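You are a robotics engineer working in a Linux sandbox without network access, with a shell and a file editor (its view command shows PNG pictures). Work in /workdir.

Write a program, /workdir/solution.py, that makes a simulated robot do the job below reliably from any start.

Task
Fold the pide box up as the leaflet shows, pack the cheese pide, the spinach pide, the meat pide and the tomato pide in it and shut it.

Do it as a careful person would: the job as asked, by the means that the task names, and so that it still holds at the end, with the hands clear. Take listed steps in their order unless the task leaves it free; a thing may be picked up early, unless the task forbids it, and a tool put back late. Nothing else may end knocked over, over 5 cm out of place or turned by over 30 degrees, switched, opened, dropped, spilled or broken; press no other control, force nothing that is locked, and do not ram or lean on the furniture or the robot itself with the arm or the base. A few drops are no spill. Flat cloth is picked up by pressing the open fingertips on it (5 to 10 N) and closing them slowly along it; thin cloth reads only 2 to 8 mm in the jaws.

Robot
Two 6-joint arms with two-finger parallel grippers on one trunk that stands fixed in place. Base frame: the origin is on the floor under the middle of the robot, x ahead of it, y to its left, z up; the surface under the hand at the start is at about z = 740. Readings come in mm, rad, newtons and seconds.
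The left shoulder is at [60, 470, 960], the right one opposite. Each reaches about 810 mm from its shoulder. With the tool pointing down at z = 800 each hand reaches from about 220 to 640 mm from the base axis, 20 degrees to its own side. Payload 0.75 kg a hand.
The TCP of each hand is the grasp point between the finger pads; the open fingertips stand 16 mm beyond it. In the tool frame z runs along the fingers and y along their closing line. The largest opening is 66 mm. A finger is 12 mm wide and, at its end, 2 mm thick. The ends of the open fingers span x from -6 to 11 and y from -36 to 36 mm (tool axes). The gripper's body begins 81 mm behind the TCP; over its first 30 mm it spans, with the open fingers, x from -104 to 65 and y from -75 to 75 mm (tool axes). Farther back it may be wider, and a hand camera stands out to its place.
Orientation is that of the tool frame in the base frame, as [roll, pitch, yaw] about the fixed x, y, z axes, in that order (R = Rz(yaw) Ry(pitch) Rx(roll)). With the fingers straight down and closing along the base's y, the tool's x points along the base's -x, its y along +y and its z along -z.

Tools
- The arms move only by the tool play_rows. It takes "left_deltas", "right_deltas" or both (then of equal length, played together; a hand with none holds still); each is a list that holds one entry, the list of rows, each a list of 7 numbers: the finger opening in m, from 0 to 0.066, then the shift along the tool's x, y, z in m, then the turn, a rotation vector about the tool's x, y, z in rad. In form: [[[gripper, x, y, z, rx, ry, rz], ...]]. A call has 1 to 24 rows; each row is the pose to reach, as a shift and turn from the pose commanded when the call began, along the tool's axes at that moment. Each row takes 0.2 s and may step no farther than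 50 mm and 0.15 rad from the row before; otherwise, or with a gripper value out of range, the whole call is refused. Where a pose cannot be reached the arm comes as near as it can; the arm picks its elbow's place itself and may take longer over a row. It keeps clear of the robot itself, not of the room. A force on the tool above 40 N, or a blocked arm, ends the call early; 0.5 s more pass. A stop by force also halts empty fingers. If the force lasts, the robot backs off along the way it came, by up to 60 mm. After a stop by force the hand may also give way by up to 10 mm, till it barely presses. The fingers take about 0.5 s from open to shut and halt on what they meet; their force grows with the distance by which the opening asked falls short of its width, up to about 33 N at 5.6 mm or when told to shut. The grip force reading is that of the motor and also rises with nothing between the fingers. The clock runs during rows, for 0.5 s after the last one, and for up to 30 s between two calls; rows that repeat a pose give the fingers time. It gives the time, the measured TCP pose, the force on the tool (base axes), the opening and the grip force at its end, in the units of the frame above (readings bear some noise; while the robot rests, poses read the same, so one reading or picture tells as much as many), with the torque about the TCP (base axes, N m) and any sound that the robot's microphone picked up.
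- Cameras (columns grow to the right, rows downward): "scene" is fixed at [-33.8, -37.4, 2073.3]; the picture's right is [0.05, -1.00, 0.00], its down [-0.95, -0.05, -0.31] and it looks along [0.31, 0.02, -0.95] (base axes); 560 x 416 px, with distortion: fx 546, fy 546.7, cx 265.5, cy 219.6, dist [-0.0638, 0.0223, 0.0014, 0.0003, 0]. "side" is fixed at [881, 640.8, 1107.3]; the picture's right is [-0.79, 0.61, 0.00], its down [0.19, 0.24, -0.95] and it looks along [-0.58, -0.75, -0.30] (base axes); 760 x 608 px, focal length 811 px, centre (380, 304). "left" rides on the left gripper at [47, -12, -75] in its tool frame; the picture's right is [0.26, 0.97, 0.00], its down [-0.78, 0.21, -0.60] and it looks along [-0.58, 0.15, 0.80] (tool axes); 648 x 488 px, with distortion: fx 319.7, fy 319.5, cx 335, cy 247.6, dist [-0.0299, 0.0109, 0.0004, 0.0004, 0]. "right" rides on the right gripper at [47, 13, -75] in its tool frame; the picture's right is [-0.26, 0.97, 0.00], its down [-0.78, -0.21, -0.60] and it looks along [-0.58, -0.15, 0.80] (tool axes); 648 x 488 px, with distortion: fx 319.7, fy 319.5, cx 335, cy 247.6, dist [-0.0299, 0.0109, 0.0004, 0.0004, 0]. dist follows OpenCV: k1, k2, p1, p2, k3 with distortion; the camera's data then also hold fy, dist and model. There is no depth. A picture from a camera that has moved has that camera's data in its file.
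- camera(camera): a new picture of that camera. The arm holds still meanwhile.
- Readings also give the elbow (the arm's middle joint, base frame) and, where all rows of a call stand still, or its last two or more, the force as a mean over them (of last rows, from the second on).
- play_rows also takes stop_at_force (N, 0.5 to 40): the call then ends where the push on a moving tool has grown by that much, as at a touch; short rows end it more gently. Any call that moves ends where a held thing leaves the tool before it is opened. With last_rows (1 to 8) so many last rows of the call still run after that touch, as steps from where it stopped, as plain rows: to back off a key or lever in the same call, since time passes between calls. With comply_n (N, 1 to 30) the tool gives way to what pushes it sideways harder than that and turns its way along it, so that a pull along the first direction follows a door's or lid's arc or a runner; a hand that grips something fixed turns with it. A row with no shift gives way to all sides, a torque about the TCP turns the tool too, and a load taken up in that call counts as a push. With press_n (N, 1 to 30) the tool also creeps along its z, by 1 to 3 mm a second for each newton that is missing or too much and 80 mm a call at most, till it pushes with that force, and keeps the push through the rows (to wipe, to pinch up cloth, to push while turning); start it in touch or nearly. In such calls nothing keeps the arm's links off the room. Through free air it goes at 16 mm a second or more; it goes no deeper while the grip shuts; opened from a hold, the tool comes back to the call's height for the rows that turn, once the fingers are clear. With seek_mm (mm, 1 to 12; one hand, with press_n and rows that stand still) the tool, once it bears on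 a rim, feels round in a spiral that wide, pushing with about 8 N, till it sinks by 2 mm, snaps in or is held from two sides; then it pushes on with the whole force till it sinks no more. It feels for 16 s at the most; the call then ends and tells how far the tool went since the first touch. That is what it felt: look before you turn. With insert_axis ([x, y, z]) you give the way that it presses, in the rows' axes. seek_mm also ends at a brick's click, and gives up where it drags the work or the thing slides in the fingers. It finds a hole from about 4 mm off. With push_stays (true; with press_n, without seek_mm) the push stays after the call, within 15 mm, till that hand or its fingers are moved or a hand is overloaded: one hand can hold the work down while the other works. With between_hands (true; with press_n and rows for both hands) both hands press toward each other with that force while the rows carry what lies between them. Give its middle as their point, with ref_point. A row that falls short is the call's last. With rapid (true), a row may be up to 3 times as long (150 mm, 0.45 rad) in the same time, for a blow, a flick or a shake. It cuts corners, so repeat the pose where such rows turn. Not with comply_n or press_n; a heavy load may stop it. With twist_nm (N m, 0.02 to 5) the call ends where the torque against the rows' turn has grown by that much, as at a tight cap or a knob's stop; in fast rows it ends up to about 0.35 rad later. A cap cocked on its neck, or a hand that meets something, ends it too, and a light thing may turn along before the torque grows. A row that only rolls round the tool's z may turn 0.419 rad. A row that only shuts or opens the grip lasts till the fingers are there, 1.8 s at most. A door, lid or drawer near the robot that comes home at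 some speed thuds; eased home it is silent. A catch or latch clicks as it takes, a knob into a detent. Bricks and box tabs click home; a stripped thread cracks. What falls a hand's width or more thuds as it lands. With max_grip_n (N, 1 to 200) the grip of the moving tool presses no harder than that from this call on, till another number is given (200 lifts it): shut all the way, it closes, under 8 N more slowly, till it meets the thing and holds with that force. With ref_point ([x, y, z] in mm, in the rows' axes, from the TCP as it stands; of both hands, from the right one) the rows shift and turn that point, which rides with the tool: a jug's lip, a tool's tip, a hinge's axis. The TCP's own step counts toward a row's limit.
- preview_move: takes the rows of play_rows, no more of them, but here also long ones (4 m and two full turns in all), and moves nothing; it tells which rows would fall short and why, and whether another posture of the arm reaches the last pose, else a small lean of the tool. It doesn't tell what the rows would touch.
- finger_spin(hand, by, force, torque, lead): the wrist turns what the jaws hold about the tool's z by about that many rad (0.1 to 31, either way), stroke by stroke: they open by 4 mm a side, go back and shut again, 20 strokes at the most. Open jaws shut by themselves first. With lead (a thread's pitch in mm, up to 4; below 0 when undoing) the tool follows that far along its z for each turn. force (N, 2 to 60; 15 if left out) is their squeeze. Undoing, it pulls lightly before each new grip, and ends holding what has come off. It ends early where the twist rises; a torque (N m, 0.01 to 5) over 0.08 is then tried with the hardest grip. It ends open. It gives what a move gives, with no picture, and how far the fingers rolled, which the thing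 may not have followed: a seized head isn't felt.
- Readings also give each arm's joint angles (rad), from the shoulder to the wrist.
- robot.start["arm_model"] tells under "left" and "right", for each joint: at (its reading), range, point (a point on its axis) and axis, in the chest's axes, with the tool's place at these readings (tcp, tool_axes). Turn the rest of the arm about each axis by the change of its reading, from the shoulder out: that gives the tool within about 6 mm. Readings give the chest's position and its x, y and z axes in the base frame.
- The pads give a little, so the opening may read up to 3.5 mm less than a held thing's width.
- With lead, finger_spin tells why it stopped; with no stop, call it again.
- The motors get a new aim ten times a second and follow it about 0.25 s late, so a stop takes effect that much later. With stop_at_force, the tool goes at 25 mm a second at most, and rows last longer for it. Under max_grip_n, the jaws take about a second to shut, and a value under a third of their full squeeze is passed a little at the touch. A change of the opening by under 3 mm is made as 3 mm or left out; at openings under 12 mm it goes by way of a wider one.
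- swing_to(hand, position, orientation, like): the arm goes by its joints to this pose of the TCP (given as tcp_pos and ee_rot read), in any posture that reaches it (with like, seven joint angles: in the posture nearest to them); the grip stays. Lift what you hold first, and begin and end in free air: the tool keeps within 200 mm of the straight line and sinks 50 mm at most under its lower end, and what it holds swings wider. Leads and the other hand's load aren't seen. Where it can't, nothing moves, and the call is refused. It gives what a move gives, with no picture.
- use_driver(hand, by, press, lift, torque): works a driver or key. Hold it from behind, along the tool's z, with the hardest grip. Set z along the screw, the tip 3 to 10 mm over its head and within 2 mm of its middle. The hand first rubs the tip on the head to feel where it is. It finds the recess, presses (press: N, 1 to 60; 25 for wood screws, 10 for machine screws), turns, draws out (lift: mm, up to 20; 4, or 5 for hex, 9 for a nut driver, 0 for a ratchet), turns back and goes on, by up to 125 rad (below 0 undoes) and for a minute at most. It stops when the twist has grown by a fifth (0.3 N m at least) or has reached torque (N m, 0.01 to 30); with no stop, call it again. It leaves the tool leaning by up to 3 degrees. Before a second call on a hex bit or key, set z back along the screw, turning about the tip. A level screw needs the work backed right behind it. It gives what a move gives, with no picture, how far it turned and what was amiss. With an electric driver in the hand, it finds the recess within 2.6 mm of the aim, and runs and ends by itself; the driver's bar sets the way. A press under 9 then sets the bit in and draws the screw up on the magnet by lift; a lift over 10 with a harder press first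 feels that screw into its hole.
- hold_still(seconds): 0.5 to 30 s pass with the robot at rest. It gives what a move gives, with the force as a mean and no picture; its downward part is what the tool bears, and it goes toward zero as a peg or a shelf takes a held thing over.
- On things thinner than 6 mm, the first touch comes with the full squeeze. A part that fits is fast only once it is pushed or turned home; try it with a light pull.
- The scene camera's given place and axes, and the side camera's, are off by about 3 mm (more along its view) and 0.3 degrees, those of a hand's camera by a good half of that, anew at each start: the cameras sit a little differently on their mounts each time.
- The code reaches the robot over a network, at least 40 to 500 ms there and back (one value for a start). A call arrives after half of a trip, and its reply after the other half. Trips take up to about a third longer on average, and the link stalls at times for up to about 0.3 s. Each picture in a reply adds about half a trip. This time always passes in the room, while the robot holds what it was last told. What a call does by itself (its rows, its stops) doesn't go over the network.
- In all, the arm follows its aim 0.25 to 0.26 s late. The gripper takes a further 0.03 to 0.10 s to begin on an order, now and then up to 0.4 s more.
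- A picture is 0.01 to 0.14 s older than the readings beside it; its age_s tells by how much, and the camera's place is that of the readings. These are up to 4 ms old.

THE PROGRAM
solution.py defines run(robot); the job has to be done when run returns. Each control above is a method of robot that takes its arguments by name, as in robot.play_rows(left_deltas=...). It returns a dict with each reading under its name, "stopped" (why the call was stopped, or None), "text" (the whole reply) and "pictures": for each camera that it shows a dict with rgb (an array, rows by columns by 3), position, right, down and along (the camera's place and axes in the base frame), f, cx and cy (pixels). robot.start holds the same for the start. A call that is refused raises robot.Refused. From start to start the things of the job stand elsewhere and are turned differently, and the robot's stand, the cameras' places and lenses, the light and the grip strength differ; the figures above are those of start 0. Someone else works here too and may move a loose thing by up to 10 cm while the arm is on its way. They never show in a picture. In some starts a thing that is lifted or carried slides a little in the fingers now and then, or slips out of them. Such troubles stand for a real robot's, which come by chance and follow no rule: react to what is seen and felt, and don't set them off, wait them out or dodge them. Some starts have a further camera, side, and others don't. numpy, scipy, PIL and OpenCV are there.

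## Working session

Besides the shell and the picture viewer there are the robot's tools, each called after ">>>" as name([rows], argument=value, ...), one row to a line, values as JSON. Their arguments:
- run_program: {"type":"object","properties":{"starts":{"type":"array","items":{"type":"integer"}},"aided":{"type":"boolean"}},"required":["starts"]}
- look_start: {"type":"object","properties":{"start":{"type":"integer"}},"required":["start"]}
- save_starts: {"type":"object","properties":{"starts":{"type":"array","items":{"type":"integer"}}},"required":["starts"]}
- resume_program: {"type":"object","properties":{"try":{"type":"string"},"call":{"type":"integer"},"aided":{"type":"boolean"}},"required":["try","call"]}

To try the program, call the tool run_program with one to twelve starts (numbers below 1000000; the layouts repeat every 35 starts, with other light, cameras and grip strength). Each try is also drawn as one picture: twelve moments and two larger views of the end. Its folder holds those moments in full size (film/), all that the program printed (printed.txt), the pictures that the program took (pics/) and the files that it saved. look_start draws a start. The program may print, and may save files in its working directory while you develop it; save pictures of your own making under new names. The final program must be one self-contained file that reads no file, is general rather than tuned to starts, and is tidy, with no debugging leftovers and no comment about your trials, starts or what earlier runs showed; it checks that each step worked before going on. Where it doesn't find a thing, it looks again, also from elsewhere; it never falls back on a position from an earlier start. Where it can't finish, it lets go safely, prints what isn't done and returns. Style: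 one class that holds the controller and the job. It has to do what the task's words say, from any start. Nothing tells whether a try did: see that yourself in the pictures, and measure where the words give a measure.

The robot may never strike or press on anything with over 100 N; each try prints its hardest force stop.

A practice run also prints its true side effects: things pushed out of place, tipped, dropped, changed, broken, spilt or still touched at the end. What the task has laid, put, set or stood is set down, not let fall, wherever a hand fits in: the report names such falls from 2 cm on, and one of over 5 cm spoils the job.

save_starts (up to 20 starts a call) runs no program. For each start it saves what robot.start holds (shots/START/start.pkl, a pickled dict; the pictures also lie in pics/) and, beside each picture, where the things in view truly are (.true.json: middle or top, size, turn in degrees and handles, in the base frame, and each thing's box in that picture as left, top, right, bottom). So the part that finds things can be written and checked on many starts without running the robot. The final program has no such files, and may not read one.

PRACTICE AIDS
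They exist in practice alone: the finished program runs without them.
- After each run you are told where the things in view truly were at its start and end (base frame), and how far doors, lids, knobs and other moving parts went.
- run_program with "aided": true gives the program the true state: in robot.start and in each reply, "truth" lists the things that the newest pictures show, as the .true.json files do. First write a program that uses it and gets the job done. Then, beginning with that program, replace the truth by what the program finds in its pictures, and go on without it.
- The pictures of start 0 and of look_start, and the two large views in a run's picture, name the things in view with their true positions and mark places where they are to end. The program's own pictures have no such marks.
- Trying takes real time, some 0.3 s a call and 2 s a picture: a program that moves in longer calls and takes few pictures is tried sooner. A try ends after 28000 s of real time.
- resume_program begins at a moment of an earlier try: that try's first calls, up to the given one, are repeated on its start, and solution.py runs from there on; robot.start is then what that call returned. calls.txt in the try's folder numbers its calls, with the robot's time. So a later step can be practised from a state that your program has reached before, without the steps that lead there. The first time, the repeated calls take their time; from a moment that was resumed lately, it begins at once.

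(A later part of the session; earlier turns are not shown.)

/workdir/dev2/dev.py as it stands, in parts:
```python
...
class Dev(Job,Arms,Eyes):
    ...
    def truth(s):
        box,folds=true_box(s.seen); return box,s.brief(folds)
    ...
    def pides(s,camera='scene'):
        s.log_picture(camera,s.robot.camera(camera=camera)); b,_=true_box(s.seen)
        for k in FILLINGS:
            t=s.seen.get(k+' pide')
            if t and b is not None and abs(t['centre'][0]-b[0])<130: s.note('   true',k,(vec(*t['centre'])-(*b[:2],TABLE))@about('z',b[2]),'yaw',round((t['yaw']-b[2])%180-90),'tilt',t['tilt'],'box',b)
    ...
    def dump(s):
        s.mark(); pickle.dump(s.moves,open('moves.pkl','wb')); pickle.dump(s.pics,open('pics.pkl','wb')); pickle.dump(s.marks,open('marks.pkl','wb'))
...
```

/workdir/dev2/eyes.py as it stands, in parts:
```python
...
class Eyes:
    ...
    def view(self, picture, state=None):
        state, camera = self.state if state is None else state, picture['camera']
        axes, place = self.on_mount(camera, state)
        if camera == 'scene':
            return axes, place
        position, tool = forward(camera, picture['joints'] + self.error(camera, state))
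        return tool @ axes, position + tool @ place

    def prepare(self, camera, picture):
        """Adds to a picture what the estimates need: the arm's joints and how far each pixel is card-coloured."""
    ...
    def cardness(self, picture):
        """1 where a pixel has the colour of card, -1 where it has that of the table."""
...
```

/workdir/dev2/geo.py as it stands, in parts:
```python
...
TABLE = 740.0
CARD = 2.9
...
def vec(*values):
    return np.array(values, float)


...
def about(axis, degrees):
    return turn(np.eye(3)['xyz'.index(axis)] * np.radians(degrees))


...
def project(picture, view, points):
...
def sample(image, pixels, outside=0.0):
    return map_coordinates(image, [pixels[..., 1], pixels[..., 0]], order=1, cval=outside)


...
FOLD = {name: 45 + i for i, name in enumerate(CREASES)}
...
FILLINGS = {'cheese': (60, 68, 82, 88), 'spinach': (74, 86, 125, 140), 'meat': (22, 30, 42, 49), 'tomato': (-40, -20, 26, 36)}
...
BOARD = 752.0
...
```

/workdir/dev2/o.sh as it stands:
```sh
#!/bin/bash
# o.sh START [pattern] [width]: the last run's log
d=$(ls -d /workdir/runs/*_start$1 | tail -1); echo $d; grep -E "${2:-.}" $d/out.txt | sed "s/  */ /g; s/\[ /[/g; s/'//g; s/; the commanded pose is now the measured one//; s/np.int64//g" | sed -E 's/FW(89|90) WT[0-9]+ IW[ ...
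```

```bash
cd /workdir/dev2; ./o.sh 11 . 170 | sed -n '/MARK fold the flap/,/MARK see all/p' | grep -v "see " | head -120
```

```text
[267 547s] MARK fold the flap 267
[269 551s] swept [0. -3. 0.]
[270 551s] pide cheese scene 0.66 floor 752 [536. 230. 2.] in box [194.3 243.2 2.5] err [7. -5. -1.] ([752.0, 774.0], 0)
[270 551s] bare 0.46153846153846156
[270 551s] grip left 20.0 0.0 122.94321496286445
[270 551s] grip left 20.0 0.0 122.94321496286445
[272 557s] pide cheese left 0.83 floor 752 [537. 231. 3.] in box [195.3 244.2 3.5] err [8. -4. 0.] ([752.0, 774.0], 0)
[272 557s] grip left 20.0 0.0 123.94057317913534
[274 559s] pide cheese left 0.71 floor 752 [537. 231.3 3. ] in box [195.4 244.5 3.5] err [8. -3.7 0. ] ([752.0, 774.0], 0)
[274 559s] grip left 20.0 0.0 123.99689970934797
[276 561s] pide cheese left 0.63 floor 752 [537.1 230.5 3. ] in box [195.4 243.8 3.5] err [8.1 -4.5 0. ] ([752.0, 774.0], 0)
[278 564s] high -0.6416240352964451
[278 564s] at pide left tip [193.9 242.9 17.7] err [-1.6 0.8 -2.1] rot [-0. 0.3 -0.2] F [-2.1 0.3 -0.2] gap 55.0
[279 567s] has pide left tip [195.4 242.2 16.8] err [-0.1 0. -1.9] rot [-0. 0. -0.1] F [-1.4 -0.8 0.8] gap 35.4
[279 567s] 2.8
[280 570s] !! stopped in row 7 (left hand): the held thing left the tool []
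[280 570s] SETBACK pack the cheese pide it has slipped out of the jaws
[285 579s] lost command left [6.9 -24.5 4.7 -8.5 -10.1 8.8]
[286 579s] swept [0. -3. 0.]
[287 579s] MARK setback 287 287
[289 582s] swept [0. -3. 0.]
[290 582s] pide cheese scene 0.64 floor 752 [537. 229. 3.] in box [195.3 242.2 3.5] err [7. -6. -1.] ([752.0, 774.0], 0)
[290 582s] bare 0.19230769230769232
[290 582s] grip left 20.0 0.0 123.6663784174616
[290 582s] grip left 20.0 0.0 123.6663784174616
[292 589s] pide cheese left 0.82 floor 752 [538. 231. 4.] in box [196.3 244.2 4.5] err [8. -4. 0.] ([752.0, 774.0], 0)
[292 589s] grip left 20.0 0.0 124.70871423193672
[294 590s] pide cheese left 0.70 floor 752 [537.1 231.6 3. ] in box [195.4 244.8 3.5] err [7.1 -3.4 -1. ] ([752.0, 774.0], 0)
[294 590s] grip left 20.0 0.0 123.8988382390867
[296 592s] pide cheese left 0.66 floor 752 [538.2 230. 4. ] in box [196.5 243.3 4.5] err [8.2 -5. 0. ] ([752.0, 774.0], 0)
[298 595s] high 3.2811537582073242
[299 596s] high 0.026005790827184683
[299 596s] at pide left tip [198. 240.9 18.3] err [1.3 -0.7 1.8] rot [-0.3 -0.2 -0.2] F [1.6 -1.3 -1.7] gap 54.7
[300 599s] has pide left tip [198. 241.2 16.2] err [1.3 -0.4 0.8] rot [-0.2 -0.3 0.3] F [-1.1 -0.4 1.7] gap 35.2
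[300 599s] 3.4
[301 602s] lifted left tip [196.7 240.7 84.3] err [0.2 -0.8 1.1] rot [-0.3 0.1 -0.4] F [-0.7 -0.2 -1. ] gap 35.2
[302 602s] peek left [332. -10. 0.] BW38 FLAP56 nbe85 nw93 fbe85 fw92 
[302 602s] {name: cheese pide, centre: [531.0, 235.0, 831.0], size: [124.0, 42.0, 22.0], yaw: -87.0, tilt: 1, foot_top_z: [820.0, 843.0]}
[302 602s] CHECK left reach 0.68 line [26, 35, 859, 823, 802]
[305 606s] swept [0. -3. 0.]
[307 613s] set down left tip [32.4 2.3 10.7] err [2.4 0. 1.7] rot [-0.2 -0.1 0.4] F [-0.7 -0. -1.6] gap 35.2
[308 613s] true cheese [35.8 5.9 18. ] yaw 0 tilt 1 box [332.2 -9.9 0. ]
[310 616s] pide cheese left 0.76 floor 743 [371.3 -7.5 1. ] in box [33. 5.2 1.3] err [5.3 -3.5 -1. ] ([743.0, 765.0], 0)
[313 623s] swept [0. 0. 0.]
[315 630s] nudged right tip [48.5 5.7 9.1] err [-1.5 0.6 1.2] rot [-0.2 0.1 0.1] F [-4.2 -6.8 0.7] gap 49.9
[317 632s] pide cheese right 0.90 floor 743 [413.4 -7. -2. ] in box [75. 5.4 -1.7] err [6.4 -3. 0. ] ([743.0, 765.0], 0)
[317 632s] MARK pack the cheese pide 317
[319 636s] swept [3. -3. -1.5]
[320 636s] pide spinach scene 0.53 floor 752 [537. 73. -1.] in box [198.2 85.9 -0.7] err [7. -8. 1.] ([752.0, 773.0], 0)
[320 636s] bare 0.0
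[320 636s] grip left 32.0 0.0 83.13199970314827
[320 636s] grip left 32.0 0.0 83.13199970314827
[322 642s] pide spinach left 0.63 floor 752 [536. 76. -2.] in box [197.2 88.9 -1.7] err [6. -5. 0.] ([752.0, 773.0], 0)
[322 642s] grip left 32.0 0.0 81.53297145928626
[324 644s] pide spinach left 0.55 floor 752 [536.9 75.8 -2. ] in box [198.1 88.7 -1.7] err [6.9 -5.2 0. ] ([752.0, 773.0], 0)
[324 644s] grip left 32.0 0.0 81.86904985478458
[326 646s] pide spinach left 0.54 floor 752 [536.9 76.3 -2. ] in box [198. 89.2 -1.7] err [6.9 -4.7 0. ] ([752.0, 773.0], 0)
[328 648s] high 1.8989374856147379
[329 649s] high 0.8180016300195803
[329 649s] at pide left tip [200.2 84.3 19.7] err [2.2 -0.6 1.2] rot [-0.3 -0.5 -0. ] F [1.9 -1.8 -0.8] gap 55.0
[330 653s] has pide left tip [199. 84.7 16.3] err [1. -0.3 -1.2] rot [-0.3 -0.1 -0.1] F [0.9 -1.2 0.3] gap 34.7
[330 653s] 4.0
[331 655s] lifted left tip [198.4 84.9 84.5] err [0.6 -0.1 0.6] rot [0. 0.2 0. ] F [-1. 0.3 -0.8] gap 34.7
[332 655s] peek left [333.9 -10.1 0.3] WT87 BW38 FLAP56 fbe85 fw92 
[332 655s] {name: spinach pide, centre: [532.0, 81.0, 831.0], size: [124.0, 42.0, 21.0], yaw: -91.0, tilt: 1, foot_top_z: [820.0, 842.0]}
[332 655s] CHECK left reach 0.72 line [26, 35, 859, 823, 802]
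[335 659s] swept [3. -3. -1.5]
[337 666s] set down left tip [-10.8 1. 10.7] err [-0.7 -0.3 0.9] rot [-0.1 0.4 -0. ] F [-1.1 0.6 -0.9] gap 34.7
[338 666s] true cheese [73.4 5.8 14. ] yaw -2 tilt 0 box [333.7 -10.1 0.2]
[338 666s] true spinach [-10.7 4.2 17. ] yaw 0 tilt 4 box [333.7 -10.1 0.2]
[340 669s] pide spinach left 0.79 floor 743 [328.9 -9.5 0. ] in box [-10. 3. 0.2] err [5.9 -4.5 0. ] ([743.0, 764.0], 0)
[343 676s] swept [3. 0. -1.5]
[345 684s] nudged right tip [-50. 3.8 10. ] err [1.8 0.7 2.1] rot [0.3 -0.6 -0.1] F [3.2 5.4 -1.4] gap 49.9
[347 686s] pide spinach right 0.90 floor 743 [265.5 -7.7 -1. ] in box [-73. 4.6 -0.7] err [5.5 -2.7 -1. ] ([743.0, 764.0], 0)
[347 686s] MARK pack the spinach pide 347
[349 690s] swept [3. 0. 0.]
[350 690s] pide meat scene 0.24 floor 752 [269. -27. 10.] in box [-69.4 -14.7 10.3] err [-261. 46. 8.] ([752.0, 773.0], 0)
[352 694s] pide meat left 0.14 floor 752 [441. 23. 18.] in box [102.3 36.3 18.3] err [-89. 96. 16.] ([752.0, 773.0], 0)
[354 696s] pide meat left 0.21 floor 752 [432. -29. 18.] in box [93.6 -15.8 18.3] err [-98. 44. 16.] ([752.0, 773.0], 0)
[356 701s] lost command right [-6.6 -8.1 9.8 3.6 -2.4 -6.5]
[357 701s] pide meat right 0.16 floor 752 [384. -83. -90.] in box [45.9 -70. -89.7] err [-146. -10. 88.] ([752.0, 773.0], 0)
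[359 704s] pide meat right 0.77 floor 752 [538. -76. 2.] in box [199.9 -62.2 2.3] err [8. -3. 0.] ([752.0, 773.0], 0)
[359 704s] bare 0.038461538461538464
[359 704s] grip right 32.0 0.0 83.59179643803942
[359 704s] grip right 32.0 0.0 83.59179643803942
[361 709s] pide meat right 0.89 floor 752 [536. -75. 1.] in box [197.9 -61.2 1.3] err [6. -2. -1.] ([752.0, 773.0], 0)
[361 709s] grip right 31.25 0.0 83.90218646805903
[363 710s] pide meat right 0.91 floor 752 [536. -74.8 2. ] in box [197.9 -61. 2.3] err [6. -1.8 0. ] ([752.0, 773.0], 0)
[363 710s] grip right 32.0 0.0 83.17544151526133
[365 712s] pide meat right 0.91 floor 752 [535. -73.5 2. ] in box [196.9 -59.7 2.3] err [5. -0.5 0. ] ([752.0, 773.0], 0)
[367 716s] high 0.4756455685161427
[367 716s] at pide right tip [196.9 -57.4 19.3] err [-0. 1.2 -1. ] rot [-0.1 0. -0.2] F [-2.2 -0.3 0.3] gap 54.7
[368 719s] has pide right tip [196.7 -57. 17.8] err [-0.2 1.5 -1.6] rot [0.1 -0. 0. ] F [-2.3 0.4 0.9] gap 34.7
[368 719s] 4.0
[369 721s] lifted right tip [195.6 -57.9 84.7] err [-1.2 0.7 0.9] rot [-0.1 -0. 0.3] F [0.8 -1. -1.9] gap 34.7
[370 721s] peek right [333.5 -10.3 0.3] FLAP56 fbe85 fw92 
[370 721s] {name: meat pide, centre: [530.0, -74.0, 831.0], size: [124.0, 42.0, 21.0], yaw: -88.0, tilt: 0, foot_top_z: [820.0, 841.0]}
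[373 725s] swept [3. 0. -1.5]
[375 732s] set down right tip [-4.2 9.3 10.6] err [0.8 2.7 0.8] rot [0.1 -0.2 0.3] F [-0.4 0.7 -0.2] gap 34.7
[376 732s] true cheese [73.5 5.9 14. ] yaw -2 tilt 0 box [333.5 -10.1 0.2]
[376 732s] true spinach [-73.5 5.4 13. ] yaw 0 tilt 0 box [333.5 -10.1 0.2]
[376 732s] true meat [-4.5 5.1 16. ] yaw 0 tilt 3 box [333.5 -10.1 0.2]
[378 736s] pide meat right 0.85 floor 743 [334.4 -6.4 -1. ] in box [-4. 6. -0.8] err [5.4 -0.4 -1. ] ([743.0, 764.0], 0)
[381 741s] swept [3. -3. -1.5]
[383 748s] nudged right tip [6.1 6.8 8.3] err [-0.9 0.8 0.3] rot [-0.2 0.1 0.2] F [-3.9 -6.3 1.4] gap 49.7
[385 751s] pide meat right 0.85 floor 743 [371.1 -6.3 1. ] in box [33. 6.2 1.3] err [6.1 -2.3 -1. ] ([743.0, 764.0], 0)
[385 751s] MARK pack the meat pide 385
[387 754s] swept [3. 0. 0.]
[388 754s] pide tomato scene 0.51 floor 752 [376. -9. 0.] in box [37.9 3.5 0.3] err [-155. 218. 3.] ([752.0, 773.0], 0)
[388 754s] MARK pack the tomato pide 388
[390 758s] swept [3. -3. -1.5]
[391 758s] pide cheese scene 0.44 floor 743 [411.1 -18.3 -1. ] in box [73. -5.6 -0.7] err [4.1 -14.3 1. ] ([743.0, 765.0], 0)
[391 758s] pide spinach scene 0.58 floor 743 [264.1 -14.3 -2. ] in box [-74. -2.4 -1.7] err [4.1 -9.3 -2. ] ([743.0, 764.0], 0)
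[391 758s] pide meat scene 0.31 floor 743 [374.1 -3.3 9. ] in box [36. 9.2 9.3] err [9.1 0.7 7. ] ([743.0, 764.0], 0)
[391 758s] pide tomato scene 0.52 floor 743 [370.1 -17.3 1. ] in box [32. -4.8 1.3] err [-160.9 209.7 4. ] ([752.0, 773.0], 0)
```

```bash
cd /workdir/runs; for d in 068_* 077_*; do echo $d $(sed -n '/MARK prised flap/,/lid up/p' $d/out.txt | grep -m1 "peek scene" | sed 's/.*\] //') '|' $(sed -n '/MARK fold the far back ear/,/MARK prised flap/p' $d/out.txt | grep -o "true.*" | grep -oE "[nf]be[0-9]+" | tr '\n' ' '); done; cd ../dev2;  ./o.sh 14 . 170 | sed -n '/MARK pack the spinach/,/MARK see all/p' | grep -v "see \|grip" | head -70
```

```text
068_start1 FW90 WT78 IW100 BW24 LID14 FLAP24 ns89 nfe90 fs89 ffe90 | nbe84 fbe82 fbe82 nbe84 nbe84
068_start3 FW90 WT80 IW99 BW24 LID14 FLAP24 ns89 nfe90 fs89 ffe90 | nbe82 fbe83 fbe83 fbe83 fbe83
068_start5 FW90 WT78 IW101 BW25 LID14 FLAP23 ns89 fs89 ffe90 fbe83 | nbe84 fbe83 fbe83 nbe84 fbe83 fbe83 nbe84 fbe83
068_start6 FW89 WT85 IW94 BW24 LID14 FLAP24 ns90 nfe90 fs89 ffe90 | nbe84 fbe83 fbe83 fbe83 fbe83
068_start7 FW89 WT87 IW92 BW24 LID14 FLAP25 ns89 nfe90 fs89 ffe90 | nbe85 fbe83 fbe83 nbe85 nbe85
068_start8 FW90 WT81 IW98 BW24 LID15 FLAP26 ns89 nfe90 fs89 ffe90 | nbe84 fbe81 fbe81 fbe81 fbe81
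077_start11 FW89 WT87 IW92 BW24 LID14 FLAP24 ns89 nfe90 fs89 ffe90 | nbe84 fbe83 fbe83 fbe83 fbe83
077_start12 FW89 WT86 IW93 BW24 LID14 FLAP25 ns90 nfe90 fs89 ffe90 | nbe85 fbe83 fbe83 fbe83 fbe83 fbe83 fbe83 fbe83 fbe83
077_start13 FW89 WT88 IW91 BW24 LID14 FLAP27 ns89 nbe84 fs89 ffe90 | nbe84 fbe82 fbe82 nbe84 fbe82 nbe84 nbe84 fbe82 nbe84 fbe82 nbe84 nbe84 fbe82 nbe84 fbe82 nbe84 nbe84 fbe82
077_start14 FW89 WT86 IW93 BW24 LID15 FLAP24 ns90 nfe90 fs89 ffe90 | nbe85 fbe82 fbe82 nbe85 nbe85
077_start15 FW89 WT84 IW95 BW24 LID14 FLAP24 ns89 fs89 ffe90 fbe83 | nbe68 fbe83 nbe68 fbe83 nbe83 fbe83 fbe83 nbe83 fbe83 fbe83 nbe83 fbe83
077_start9 FW89 WT87 IW92 BW24 LID15 FLAP23 ns90 nfe90 fs89 ffe90 | nbe84 fbe81 fbe81 nbe84 nbe84
[358 724s] MARK pack the spinach pide 358
[360 727s] swept [0. -3. 0.]
[361 727s] pide meat scene 0.69 floor 752 [631. -75. 2.] in box [305.2 -60.5 2.1] err [8. 5. 1.] ([752.0, 773.0], 0)
[361 727s] bare 0.07692307692307693
[363 734s] pide meat right 0.87 floor 752 [633. -71. 3.] in box [307.2 -56.5 3.1] err [10. 9. 2.] ([752.0, 773.0], 0)
[365 736s] pide meat right 0.87 floor 752 [633.2 -68.9 3. ] in box [307.3 -54.4 3.1] err [10.2 11.1 2. ] ([752.0, 773.0], 0)
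[367 738s] pide meat right 0.87 floor 752 [634.3 -69.7 3. ] in box [308.5 -55.1 3.1] err [11.3 10.3 2. ] ([752.0, 773.0], 0)
[368 739s] lost command right [-2.1 -10.5 25.8 12.9 -16.3 -15.2]
[369 740s] high 1.0706104617255505
[369 740s] at pide right tip [308.7 -53. 23.4] err [0.3 1.4 -0.4] rot [-0.3 0. 0.1] F [-6.7 -4.5 0.3] gap 54.7
[370 744s] has pide right tip [311.3 -51.7 23.8] err [2.7 2.5 2. ] rot [0.3 -0.4 -0. ] F [4.8 2.7 -1.6] gap 37.8
[370 744s] 3.4
[371 747s] swivelled right tip [301. -76.6 21.4] err [-1. 0.1 0.3] rot [-0.2 0.3 -0.2] F [2.3 2.4 -0.5] gap 37.8
[371 747s] turned -29.598293163860713
[373 753s] lost command right [-2.9 16. -26.7 5. 8. -2.5]
[374 753s] pide meat scene 0.68 floor 752 [622. -100. -29.] in box [296.2 -85.5 -28.9] err [8. 4. 2.] ([752.0, 773.0], 0)
[374 753s] bare 0.2692307692307692
[375 757s] lost command right [1.9 -14.4 29.1 -5. -10.1 -0. ]
[376 757s] pide meat right 0.89 floor 752 [623. -96. -31.] in box [297.2 -81.5 -30.9] err [9. 8. 0.] ([752.0, 773.0], 0)
[378 758s] pide meat right 0.89 floor 752 [623.5 -95.5 -31. ] in box [297.7 -81. -30.9] err [9.5 8.5 0. ] ([752.0, 773.0], 0)
[380 760s] pide meat right 0.84 floor 752 [624.1 -94.9 -31. ] in box [298.3 -80.3 -30.9] err [10.1 9.1 0. ] ([752.0, 773.0], 0)
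[381 762s] lost command right [1. 11.1 -17.7 1. 11.2 1.6]
[382 763s] high 2.050868726252247
[383 764s] high 2.160452938862136
[384 766s] high 0.07550707570726445
[384 766s] at pide right tip [299.6 -79.9 16.3] err [1. 0.3 2.8] rot [0.3 -0.8 -0.3] F [1.6 0.9 -0.7] gap 54.7
[385 769s] has pide right tip [299.7 -79.5 16.5] err [1.2 0.7 2.9] rot [0.4 -0.7 -0.2] F [4.4 2.5 0.4] gap 34.9
[385 769s] 4.1
[386 771s] lifted right tip [297.1 -80.6 82. ] err [-1.2 -0.3 -0.2] rot [0.1 -0.1 -0.1] F [-1.6 -2.5 -1.3] gap 34.9
[387 771s] peek right [320.7 -16.7 -0.8] FLAP55 fbe84 fw92 
[387 771s] {name: meat pide, centre: [613.0, -106.0, 829.0], size: [124.0, 42.0, 21.0], yaw: -122.0, tilt: 0, foot_top_z: [818.0, 839.0]}
[387 771s] CHECK right reach 0.70 line [26, 35, 859, 823, 802]
[387 771s] CHECK right joints [0.54, 1.26, 0.2, 0.25, 1.55, -0.99] line [26, 35, 859, 823, 802]
[390 777s] swept [-15. 21. 1.5]
[394 786s] set down right tip [-22.2 8.5 4.2] err [-16.3 2.1 -3.9] rot [-1.1 3.3 -0.1] F [-3.9 -7.5 18. ] gap 34.2
[395 786s] true cheese [74.1 4.9 14. ] yaw -1 tilt 0 box [306.9 8.3 -0.2]
[395 786s] true spinach [-76.9 6.5 13. ] yaw 0 tilt 0 box [306.9 8.3 -0.2]
[395 786s] true meat [-26.9 0.6 13. ] yaw 0 tilt 1 box [306.9 8.3 -0.2]
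[397 790s] pide meat right 0.82 floor 743 [284.9 11. 0. ] in box [-24. 4.1 -0.4] err [6.9 5. 1. ] ([743.0, 764.0], 0)
[399 796s] lost command right [11.4 62.3 -39.3 52.4 48.1 -18.4]
[400 796s] swept [3. 0. 0.]
[401 800s] lost command right [1.3 -18. 2.2 8.5 9.2 3.1]
[402 803s] nudged right tip [-2.2 12. 13. ] err [-9.1 7.7 5. ] rot [1.1 0.3 0.6] F [-8.9 -6.2 14.4] gap 49.7
[403 806s] lost command right [0.7 9. 14.5 -0.8 -10.3 -7.5]
[404 806s] pide meat right 0.78 floor 743 [339. 15.7 2. ] in box [30.1 2.2 0.4] err [6. 3.7 2. ] ([743.0, 764.0], 0)
[404 806s] MARK pack the meat pide 404
[405 810s] lost command right [15.2 7.5 -19.2 -9.3 2.6 18.7]
[406 810s] swept [63. 0. 0.]
[407 810s] pide tomato scene 0.75 floor 752 [631. -230. -2.] in box [258.7 -253.9 -3.4] err [9. 4. 2.] ([752.0, 773.0], 0)
[407 810s] bare 0.0
[408 817s] lost command right [-10.7 -22.4 69.5 -2.4 -22.2 -22.7]
[409 817s] pide tomato right 0.92 floor 752 [631. -224. -3.] in box [258.8 -247.9 -4.4] err [9. 10. 1.] ([752.0, 773.0], 0)
[411 819s] pide tomato right 0.92 floor 752 [630.8 -223.5 -3. ] in box [258.6 -247.3 -4.4] err [8.8 10.5 1. ] ([752.0, 773.0], 0)
[412 821s] lost command right [1. 15.8 -35.2 -6.9 9.5 15.4]
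[413 821s] pide tomato right 0.89 floor 752 [631.6 -222.2 -3. ] in box [259.5 -246.1 -4.4] err [9.6 11.8 1. ] ([752.0, 773.0], 0)
[415 824s] high 0.8309619184502708
[415 824s] at pide right tip [258.8 -246.2 17.1] err [-0.7 0.9 -0.7] rot [-0.1 -0.3 -0.1] F [-5.7 -0.9 -0.2] gap 55.1
[416 827s] has pide right tip [258.9 -246. 19. ] err [-0.6 1.1 1.2] rot [0.2 -0.3 -0.1] F [3.5 1.2 -0.4] gap 34.2
[416 827s] 5.3
[417 830s] lifted right tip [260.8 -246.8 84.3] err [1.3 0.3 2. ] rot [0. -0.4 -0.1] F [3.1 0.8 -0.7] gap 34.2
[418 830s] peek right [363.3 3.2 1.7] FLAP55 nw93 
[418 830s] {name: tomato pide, centre: [624.0, -236.0, 829.0], size: [124.0, 42.0, 21.0], yaw: -94.0, tilt: 0, foot_top_z: [818.0, 840.0]}
[421 836s] swept [0. -3. 0.]
[423 842s] set down right tip [-16.7 12.3 20.5] err [4.1 5.2 12.3] rot [1.1 -0.7 0. ] F [-1.8 -2.8 8.4] gap 34.2
[424 842s] true cheese [73.1 5.6 14. ] yaw -1 tilt 0 box [363. 12.2 0.9]
[424 842s] true spinach [-74.9 4. 11. ] yaw -1 tilt 1 box [363. 12.2 0.9]
[424 842s] true meat [-30. 1.3 11. ] yaw -1 tilt 0 box [363. 12.2 0.9]
[424 842s] true tomato [-19.9 9.1 29. ] yaw 1 tilt 5 box [363. 12.2 0.9]
[426 846s] pide tomato right 0.88 floor 743 [349.4 36.3 -1. ] in box [-16.5 19.4 -2.4] err [7.4 16.3 1. ] ([756.0, 790.0], 6)
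[426 846s] MARK pack the tomato pide 426
```

```bash
cd /workdir/dev2;  ./o.sh 15 . 190 | sed -n '/MARK fold the far back ear/,/MARK fold the near back ear/p'; ./o.sh 13 . 190 | sed -n '/MARK see all/,$p'; ./o.sh 12 . 190 | sed -n '/MARK see all/,$p'
```

```text
[183 388s] MARK fold the far back ear 183
[185 393s] see left ok 69/4 tip [-78.9 119.6 112.3] moved [1.7 -1.3 -1. ] box [339.4 -20.1 -0.2] err [-2.5 2.9 0.3] FW88 WT87 IW90 fbe88 | true nbe-9
[187 400s] pinches near back ear left tip [-79.9 104.4 27.6] err [0.6 0.1 -0.7] rot [-0.1 -0. 1.1] F [1.8 -2.8 -1.4] gap 1.9
[187 400s] CHECK left hands 11 line [26, 35, 473]
[188 403s] !! stopped in row 12 (left hand): the arm was blocked (hand on the other arm) []
[188 403s] CHECK right hands 13 line [26, 35, 473]
[189 404s] SETBACK fold the near back ear stopped in row 12 (left hand): the arm was blocked (hand on the other arm)
[189 404s] CHECK left hands 10 line [26, 41, 63]
[192 408s] CHECK left hands 14 line [26, 41, 63]
[195 414s] swept [6. -9. 1.5]
[196 414s] judge [(412), (392), (405), (442), (430)]
[196 414s] see scene ok 442/0 box [344.4 -28. 0.5] err [0.1 3.4 0.2] FW88 WT87 IW90 nbe65 fbe87 | true
[196 414s] MARK setback 196 196
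[198 420s] swept [0. 0. 0.]
[199 420s] see right ok 88/0 tip [18.9 -81.3 108.8] moved [-0.5 -2. -0.3] box [344.5 -27.8 0.5] err [0.1 3.4 0.2] nbe65 fbe87 | true nbe68 fbe83
[201 426s] has front wall right tip [19.4 -83.3 29.7] err [-0.6 -0.3 0.7] rot [-0.1 0.1 0. ] F [-1.1 -0.3 0.1] gap 8.4
[204 432s] see left ok 147/3 tip [-82.4 106.2 119.9] moved [-0.9 -0.1 -1.4] box [332.5 -14.3 -0.1] err [-3.3 3.7 0.4] nbe65 fbe87 | true nbe68 fbe83
[206 436s] pinches near back ear left tip [-81.3 104.2 26. ] err [-0.9 -0.2 -2.1] rot [0.2 -0.1 0.5] F [-0.5 0.1 0.4] gap 1.9
[207 440s] pinches near back ear left tip [-95.5 51.6 25.7] err [3.5 3.7 -2.3] rot [0.5 -0. 3.1] F [2.6 5.5 -4.7] gap 2.2
[210 446s] judge [(162), (144)]
[210 446s] see left ok 142/0 tip [-74. 83.4 129.8] moved [0.1 -0.8 -0.9] box [332.6 -13.7 0. ] err [-1.5 2.9 0.7] nbe86 fbe85 | true nbe83 fbe83
[210 446s] MARK fold the near back ear 210
[421 709s] MARK see all pides in the tray 421
[423 712s] swept [0. 0. 1.5]
[425 717s] swept [0. 0. 1.5]
[427 722s] on wall right tip [-2.5 -82.1 51.1] err [-2.4 -0. -0.9] rot [-0.2 0.2 0.5] F [-2.5 -1. 14.9] gap 0.0
[431 734s] lid down left tip [0.2 45.3 81.8] err [0.4 -5.3 1.5] rot [-0.2 -0.3 -0.3] F [-1.2 0.6 2.7] gap 66.0
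[432 734s] peek scene [342. -10.5 0. ] FW91 WT88 IW92 BW90 LID50 FLAP56 nbe90 fbe90 fw92 
[433 735s] lid down left tip [-0.3 39.2 68.2] err [-0.2 -4.4 -0.7] rot [-0.2 0.2 -0.2] F [-0.7 -0.2 1.7] gap 59.1
[434 735s] peek scene [342. -10.4 0. ] FW91 WT88 IW92 BW90 LID68 FLAP56 nbe90 fbe90 fw92 
[434 735s] MARK lid down 434
[436 742s] flap pushed right tip [0.2 -70.7 58. ] err [0.2 1.2 0.9] rot [0.1 -0.1 0.1] F [0.1 -2.8 -0.1] gap 0.0
[437 742s] peek scene [342. -10.3 0. ] BW88 LID72 FLAP106 nbe89 fbe89 fw92 
[438 745s] flap in right tip [0.9 -71.9 49.4] err [0.8 0. 0.4] rot [0.2 0.1 -0.2] F [0.2 -0.6 0.4] gap 0.0
[438 745s] flap in left tip [-2.7 39.5 49. ] err [-2.7 -0.6 -9.2] rot [0.6 0.6 -0. ] F [3.1 -2.7 5.9] gap 62.6
[439 745s] peek scene [341. -5.8 0. ] BW88 LID94 FLAP86 nbe90 fbe90 fw91 
[441 749s] guide out left tip [-2.6 35.8 47.9] err [0.5 -4. -0.9] rot [0.1 -0.4 -0.5] F [-0.7 1.3 4.2] gap 62.0
[442 749s] peek scene [340.9 -5.9 0. ] BW90 LID92 FLAP87 nbe90 fbe90 fw91 
[445 756s] !! stopped in row 3 (right hand): the force on the tool passed its limit at 40 N (the readings are from after the stop) []
[446 756s] SETBACK shut the lid stopped in row 3 (right hand): the force on the tool passed its limit at 40 N (the readings are from after the stop)
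[452 765s] swept [0. -3. 0.]
[453 765s] judge [(60), (-19), (-2), (50), (353)]
[453 765s] see scene ok 383/15 box [340.4 -12.8 -0.9] err [-2.3 43.4 -0.1] BW86 LID44 FLAP68 nbe79 nw92 ffe86 fbe85 fw91 | true LID94 FLAP85 nbe89
[453 765s] judge [(376), (105), (413), (338), (533)]
[453 765s] see scene ok 533/0 box [340.4 -12.8 -0.9] err [-2.3 43.3 -0.1] BW86 LID93 FLAP68 nbe79 nw91 ffe86 fbe85 fw91 | true LID94 FLAP85 nbe89
[453 765s] MARK setback 453 453
[455 769s] swept [0. 0. 0.]
[459 789s] pressed right tip [-1.4 -83.5 50.6] err [-1.3 -2.6 -1.5] rot [-0.5 0.2 -0.1] F [0.5 0.4 26.9] gap 19.4
[460 789s] peek scene [342.4 -37.5 2. ] LID95 FLAP84 nw91 fw91 
[462 794s] lost command right [10.8 5. -6.8 -0.6 4.1 11.4]
[463 794s] judge [(506), (40), (355)]
[463 794s] see scene ok 486/0 box [340.3 -12.8 -0.9] err [-1.8 35. 12.5] BW85 LID94 FLAP90 nfe88 nbe78 nw90 ffe86 fbe85 fw90 | true LID95 FLAP84 nbe89
[463 794s] MARK shut the lid 463
[463 794s] MARK end 463
[422 938s] MARK see all pides in the tray 422
[424 942s] swept [0. 0. -1.5]
[426 949s] swept [3. 0. -1.5]
[428 955s] on wall right tip [-0.8 -81.7 52.3] err [-0.7 0.3 0.3] rot [-0. -0.1 0.4] F [-2.7 -0.1 13.6] gap 0.0
[432 969s] lid down left tip [-1.5 46.5 82.2] err [-1.6 -4.2 1.7] rot [-0.6 0.4 0.2] F [0.3 1.6 2.7] gap 66.0
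[433 969s] peek scene [332.9 -13.4 -0.7] BW90 LID50 FLAP56 nbe90 fbe90 
[434 972s] lid down left tip [-1.7 40.8 69.6] err [-1.9 -2.8 0.6] rot [-0.3 0.3 0.3] F [1.3 0.7 2.1] gap 59.0
[435 972s] peek scene [333. -13.2 -0.7] BW90 LID65 FLAP56 nbe90 fbe90 
[435 972s] MARK lid down 435
[437 980s] flap pushed right tip [0.1 -71.4 57.1] err [0.1 0.5 -0. ] rot [-0.3 0. -0.1] F [-0.3 -2.2 0.1] gap 0.0
[438 980s] peek scene [332.9 -13.2 -0.7] BW90 LID66 FLAP102 nbe90 fbe90 
[439 984s] flap in right tip [0.9 -73.5 48.4] err [0.9 -1.4 -0.5] rot [-0.4 -0.1 0.3] F [-0.9 -4.4 -3.2] gap 0.0
[439 984s] flap in left tip [-1.9 37.5 65. ] err [-1.8 -2.6 6. ] rot [-0.7 -0.2 -0.1] F [-0.5 5.7 19.3] gap 62.8
[440 984s] peek scene [333. -13.7 -0.7] BW90 LID71 FLAP100 nbe90 fbe90 
[442 990s] SETBACK shut the lid the flap has not gone in
[448 1000s] swept [0. -3. -1.5]
[449 1000s] judge [(373), (35), (354), (353), (22)]
[449 1000s] see scene ok 355/1 box [337. -15.4 0.2] err [4.9 39.4 0.5] BW47 LID44 FLAP40 nfe87 nbe82 nw90 ffe86 fbe87 fw81 | true LID41 FLAP57 nw94 fw94
[449 1000s] judge [(377), (95), (357), (356), (93)]
[449 1000s] see scene ok 359/1 box [337. -15.5 0.2] err [4.9 39.4 0.5] BW47 LID44 FLAP40 nfe87 nbe82 nw90 ffe86 fbe87 fw81 | true LID41 FLAP57 nw94 fw94
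[449 1000s] MARK setback 449 449
[451 1006s] swept [0. 0. 0.]
[453 1012s] swept [0. 0. 0.]
[455 1018s] on wall right tip [-1.3 -81.1 52. ] err [-1.3 0.9 -0. ] rot [0.3 -0.1 0.4] F [-2.2 -0.3 14.1] gap 0.0
[458 1028s] lid down left tip [-3. 47.4 80.4] err [-3.1 -3.3 0.1] rot [-0.2 0.4 -0. ] F [-0.8 1.7 1.1] gap 65.9
[459 1028s] peek scene [332.3 -16. -0.3] BW86 LID58 FLAP57 nbe89 fbe89 
[460 1031s] lid down left tip [-2.6 38.8 68.8] err [-2.5 -4.6 -0.3] rot [-0.3 0.3 -0.2] F [-2.5 0.5 0.7] gap 59.4
[461 1031s] peek scene [332.3 -15.9 -0.3] BW90 LID68 FLAP57 nbe90 fbe90 
[461 1031s] MARK lid down 461
[463 1039s] flap pushed right tip [1.1 -70.6 57.7] err [1.1 1.3 0.5] rot [-0.1 -0.1 -0.1] F [0.2 -1. -0.5] gap 0.0
[464 1039s] peek scene [332.5 -16.2 -0.4] BW90 LID70 FLAP103 nbe90 fbe90 
[465 1043s] flap in right tip [0.6 -71.9 48.7] err [0.7 0.1 -0.3] rot [-0.2 0.1 0.1] F [-0.6 -1.9 0.1] gap 0.0
[465 1043s] flap in left tip [-3.4 37.1 54.9] err [-3.3 -2.8 -3.8] rot [-0.1 0.2 -0.1] F [2.7 -3.1 7.8] gap 62.9
[466 1043s] peek scene [332.3 -16. -0.3] BW87 LID88 FLAP98 nbe89 fbe89 
[468 1049s] guide out left tip [-4.2 36.5 52. ] err [-1.1 -0.9 -2.8] rot [-0.1 0.3 0.4] F [2. -0.4 2.9] gap 62.2
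[469 1049s] peek scene [331.7 -16.2 -0.4] BW87 LID90 FLAP89 nbe89 nw93 fbe89 fw93 
[473 1067s] pressed right tip [0.3 -82.8 51.5] err [0.3 -2.1 -0.6] rot [-0.4 -0.2 0.1] F [-0.6 -0.4 28.9] gap 19.0
[474 1067s] peek scene [331.7 -16.1 -0.4] BW87 LID92 FLAP88 nbe89 fbe89 
[477 1074s] judge [(434), (42), (349)]
[477 1074s] see scene ok 416/1 box [336.6 -15.4 0.2] err [-0.6 42.8 18.5] BW84 LID94 FLAP90 nfe87 nbe81 nw90 ffe86 fbe87 fw90 | true LID92 FLAP88 nw93
[477 1074s] MARK shut the lid 477
[477 1074s] MARK end 477
```

```bash
cd /workdir/dev2; cat crop.py | head -20; cat > t13.py <<'E'
import sys,pickle,glob; sys.path.insert(0,'.')
from dev import *
class R: pass
def load(run,n):
    pics=pickle.load(open(glob.glob(f'/workdir/runs/{run}/pics.pkl')[0],'rb'))
    p=[p for p in pics if p['n']==n][0]; s=Dev.__new__(Dev); s.__dict__.update(p['vars']); s.out=open('/dev/null','w'); return s,s.prepare(p['camera'],p['picture']),p['seen']
if __name__=='__main__':
  ims=[]
  for n in (270,350,388):
    s,p,seen=load('077_start11',n); s.cardness(p); print(n,s.cast['scene']*100)
    for k in FILLINGS:
        t=seen.get(k+' pide')
        if not t: continue
        c=vec(*t['centre'])+(7,-5,0); R_=about('z',t['yaw']-90)
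        for name,pts in (('core',[(x,y,0) for x in (-4,0,4) for y in range(-30,31,3)]),('crust',[(x,y,8) for x in (-17,17) for y in range(-20,21,3)])):
            px=project(p,s.view(p),c+np.array(pts)@R_.T)
            col=np.stack([sample(p[l],px) for l in ('warmth','yellowness')],-1)-s.cast['scene']
            print('  ',k,name,np.percentile(np.degrees(np.arctan2(col[:,1],col[:,0])),(25,50,75)),np.median(np.linalg.norm(col,axis=1)).round(2),np.median([sample(p['rgb'][...,i].astype(float),px) for i in range(3)],axis=1))
    ims.append(cv2.resize(p['rgb'][90:290,130:400],None,fx=2,fy=2,interpolation=cv2.INTER_CUBIC))
  cv2.imwrite('/tmp/v.png',np.hstack(ims)[:,:,::-1])
E
python t13.py
```

```text
import sys,glob,pickle,cv2,numpy as np
sys.path.insert(0,'/workdir/dev2')
from dev import *
d=sorted(glob.glob(f'/workdir/runs/*{sys.argv[1]}'))[-1]; ns=[int(x) for x in sys.argv[2].split(',')]; cols=int(sys.argv[3]) if len(sys.argv)>3 else 2
w=int(sys.argv[4]) if len(sys.argv)>4 else 560; box=[int(x) for x in sys.argv[5].split(',')] if len(sys.argv)>5 else (160,130,360,280)
P={p['n']:p for p in pickle.load(open(d+'/pics.pkl','rb'))}; ims=[]
for n in ns:
    p=P[n]; im=p['picture']['rgb'][:,:,::-1]
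    im=im[box[1]:box[3],box[0]:box[2]] if p['camera']=='scene' else im[::-1,::-1]
    im=cv2.resize(im,(w,w*3//4),interpolation=cv2.INTER_CUBIC); cv2.putText(im,f"{n} {p['camera']}",(4,16),0,.5,(0,0,255),1); ims.append(im)
while len(ims)%cols: ims.append(ims[0]*0)
cv2.imwrite('/tmp/v.png',np.vstack([np.hstack(ims[i:i+cols]) for i in range(0,len(ims),cols)]))
270 [2.3 9.5]
   cheese core [72.  72.6 72.9] 0.64 [152.9 123.2  59.4]
   cheese crust [56.5 57.8 59.5] 0.43 [115.9  91.3  58.4]
   spinach core [103.4 106.9 109. ] 0.4 [ 93.7 104.4  62.5]
   spinach crust [51.2 52.9 55.5] 0.45 [126.6  91.6  57.1]
   meat core [-0.8  6.7 15.6] 0.25 [127.2  96.7  85.5]
   meat crust [47.  47.3 49.3] 0.42 [132.7  95.9  61.8]
   tomato core [-11.8  -4.6   1.7] 0.33 [188.  129.6 123.4]
   tomato crust [42.9 44.4 47.3] 0.41 [135.9  94.7  58.7]
350 [2.2 9.5]
   cheese core [60.8 63.2 66.8] 0.38 [144.4 117.2  75. ]
   cheese crust [49.5 50.9 51.9] 0.5 [79.3 54.2 30.4]
   spinach core [83.5 96.5 99.6] 0.47 [72.4 72.6 38.6]
   spinach crust [51.2 53.4 54.8] 0.51 [81.8 58.1 35.5]
   meat core [-0.4  5.  14.9] 0.24 [126.5  96.7  85.6]
   meat crust [46.1 46.9 49.5] 0.42 [131.7  95.5  62.3]
   tomato core [-12.6  -5.5   0.9] 0.34 [186.2 130.4 124.9]
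   tomato crust [43.5 45.  47.2] 0.42 [134.9  94.9  57.6]
388 [2.2 9.5]
   cheese core [60.5 63.2 66.9] 0.39 [141.4 116.4  73.9]
   cheese crust [49.3 49.9 51.2] 0.56 [77.5 52.1 29.2]
   spinach core [ 84.5  96.8 100.7] 0.47 [71.9 72.7 38.4]
   spinach crust [51.8 53.  55.7] 0.52 [81.8 59.9 35.7]
   meat core [12.7 18.9 24.8] 0.35 [90.4 61.6 48.8]
   meat crust [43.8 45.9 47.8] 0.49 [86.3 57.9 35.9]
   tomato core [-13.4  -5.8   1.1] 0.34 [187.2 129.2 122.8]
   tomato crust [42.8 43.9 48.2] 0.41 [135.6  94.6  59.3]
```

View /tmp/v.png

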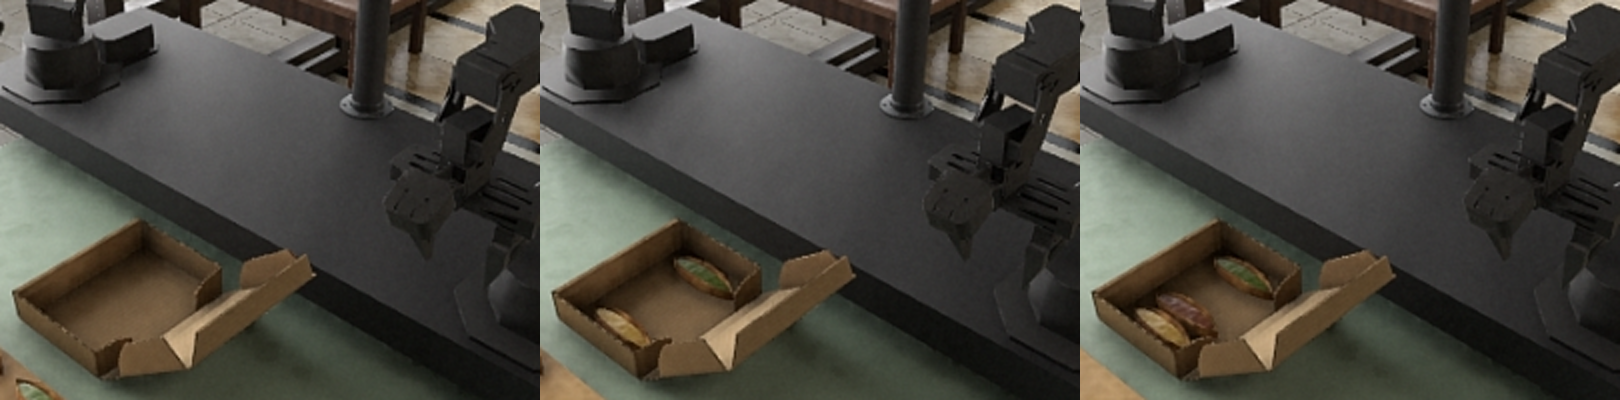

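```bash
cd /workdir/dev2; cat > t14.py <<'E'
import sys,pickle,glob,json; sys.path[:0]=['.','/workdir/dev']
from dev import *
import util
class Rb: pass
def pictures():
    for S in range(37):
        st=pickle.load(open(f'/workdir/shots/{S}/start.pkl','rb')); r=Rb(); r.start=st
        os.makedirs('/tmp/dry',exist_ok=True); os.chdir('/tmp/dry'); s=Dev(r); yield f's{S}',s,s.prepare('scene',st['pictures']['scene']),util.truth(S)
    for f in sorted(glob.glob('/workdir/runs/06[4-9]*/pics.pkl')+glob.glob('/workdir/runs/07*/pics.pkl')):
        for p in pickle.load(open(f,'rb')):
            if p['vars'].get('state') is None or p['vars']['state'][FOLD['flap']]<40 or p['vars']['state'][FOLD['lid']]>30: continue
            s=Dev.__new__(Dev); s.__dict__.update(p['vars']); s.out=open('/dev/null','w')
            yield f.split('/')[3]+f':{p["n"]}',s,s.prepare(p['camera'],p['picture']),p['seen']
out=[]
for name,s,p,seen in pictures():
    s.cardness(p)
    for k in FILLINGS:
        t=seen.get(k+' pide')
        if not t or t['centre'][2]>770 or t.get('tilt',0)>8: continue
        c=vec(*t['centre']); floor=BOARD if c[2]>758 else TABLE+CARD
        px=project(p,s.view(p),c)
        if not (20<px[0]<p['rgb'].shape[1]-20 and 20<px[1]<p['rgb'].shape[0]-20): continue
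        q={'camera':p['camera'],**{kk:p[kk] for kk in p if kk in('f','fy','cx','cy','dist','joints')}}
        g=np.stack(np.meshgrid(np.arange(-90,91,1.),np.arange(-90,91,1.),floor+11),-1)[:,:,0]+(c[0],c[1],0)
        px=project(p,s.view(p),g)
        out.append(dict(name=name,kind=k,cam=p['camera'],floor=floor,yaw=t['yaw']-90,cast=s.cast[p['camera']].copy(),
            rgb=np.stack([sample(p['rgb'][...,i].astype(np.float32),px) for i in range(3)],-1).astype(np.uint8),free=sample(np.float32(p['light']>0),px)>.5))
pickle.dump(out,open('/tmp/pides.pkl','wb')); print(len(out))
E
time python t14.py 2>&1 | tail -5
```

```text
                         ~~~~~~~~^^
  File "/workdir/dev2/t14.py", line 10, in pictures
    for p in pickle.load(open(f,'rb')):
             ~~~~~~~~~~~^^^^^^^^^^^^^^
EOFError: Ran out of input
real	0m2.513s
user	0m2.168s
sys	0m0.123s
```

```bash
cd /workdir/dev2; ls -la ../runs/06[4-9]*/pics.pkl ../runs/07*/pics.pkl | awk '{print $5,$9}' | sed 's/..\/runs\///; s/\/pics.pkl//' | tr '\n' ';'; ls ../runs/077_start11 | grep -v fit_ ; ls ../runs/077_start11/pics | head -3
```

```text
949323 064_start29;18453546 065_start29;70807840 066_start29;16703127 067_start29;146327788 068_start1;138837152 068_start3;127865854 068_start5;117149488 068_start6;122391905 068_start7;141585345 068_start8;11465654 069_start6;6732033 070_start3;21438387 071_start1;6730890 072_start1;35393188 073_start2;35390611 073_start21;35394603 073_start29;35394532 073_start6;48354154 074_start21;64054752 074_start29;48361351 074_start32;42870907 075_start2;61820087 075_start29;39128998 076_start21;42871143 076_start29;129364241 077_start11;142083539 077_start12;138827454 077_start13;156287549 077_start14;131105151 077_start15;90227862 077_start9;calls.txt
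film
film.png
marks.pkl
moves.pkl
out.txt
pics
pics.pkl
printed.txt
solution.py
000_left.json
000_left.png
000_right.json
```

```bash
cd /workdir/dev2; python - <<'E'
s=open('t14.py').read()
s=s.replace("        for p in pickle.load(open(f,'rb')):","        try: L=pickle.load(open(f,'rb'))\n        except Exception as e: print(f,e); continue\n        for p in L:")
open('t14.py','w').write(s)
E
time python t14.py 2>&1 | tail -5
cat > t15.py <<'E'
import sys,pickle; sys.path[:0]=['.']
from geo import *
D=pickle.load(open('/tmp/pides.pkl','rb'))
def crop(d):
    M=cv2.getRotationMatrix2D((90,90),d['yaw'],1); return cv2.warpAffine(d['rgb'],M,(181,181))[20:160,55:125]
rows=[]
for k in FILLINGS:
    L=[crop(d) for d in D if d['kind']==k and d['name'][0]=='s']; print(k,len(L)); L=(L+[L[0]*0]*37)[:37]; rows.append(np.hstack(L))
im=np.vstack(rows); im=np.vstack([im[:,:19*70],np.pad(im[:,19*70:],((0,0),(0,70),(0,0)))])
cv2.imwrite('/tmp/v.png',cv2.resize(im,None,fx=.85,fy=.85)[:,:,::-1])
E
python t15.py
```

```text
/workdir/runs/064_start29/pics.pkl Ran out of input
2119
cheese 37
spinach 37
meat 37
tomato 37
real	0m29.533s
user	0m25.646s
sys	0m2.496s
```

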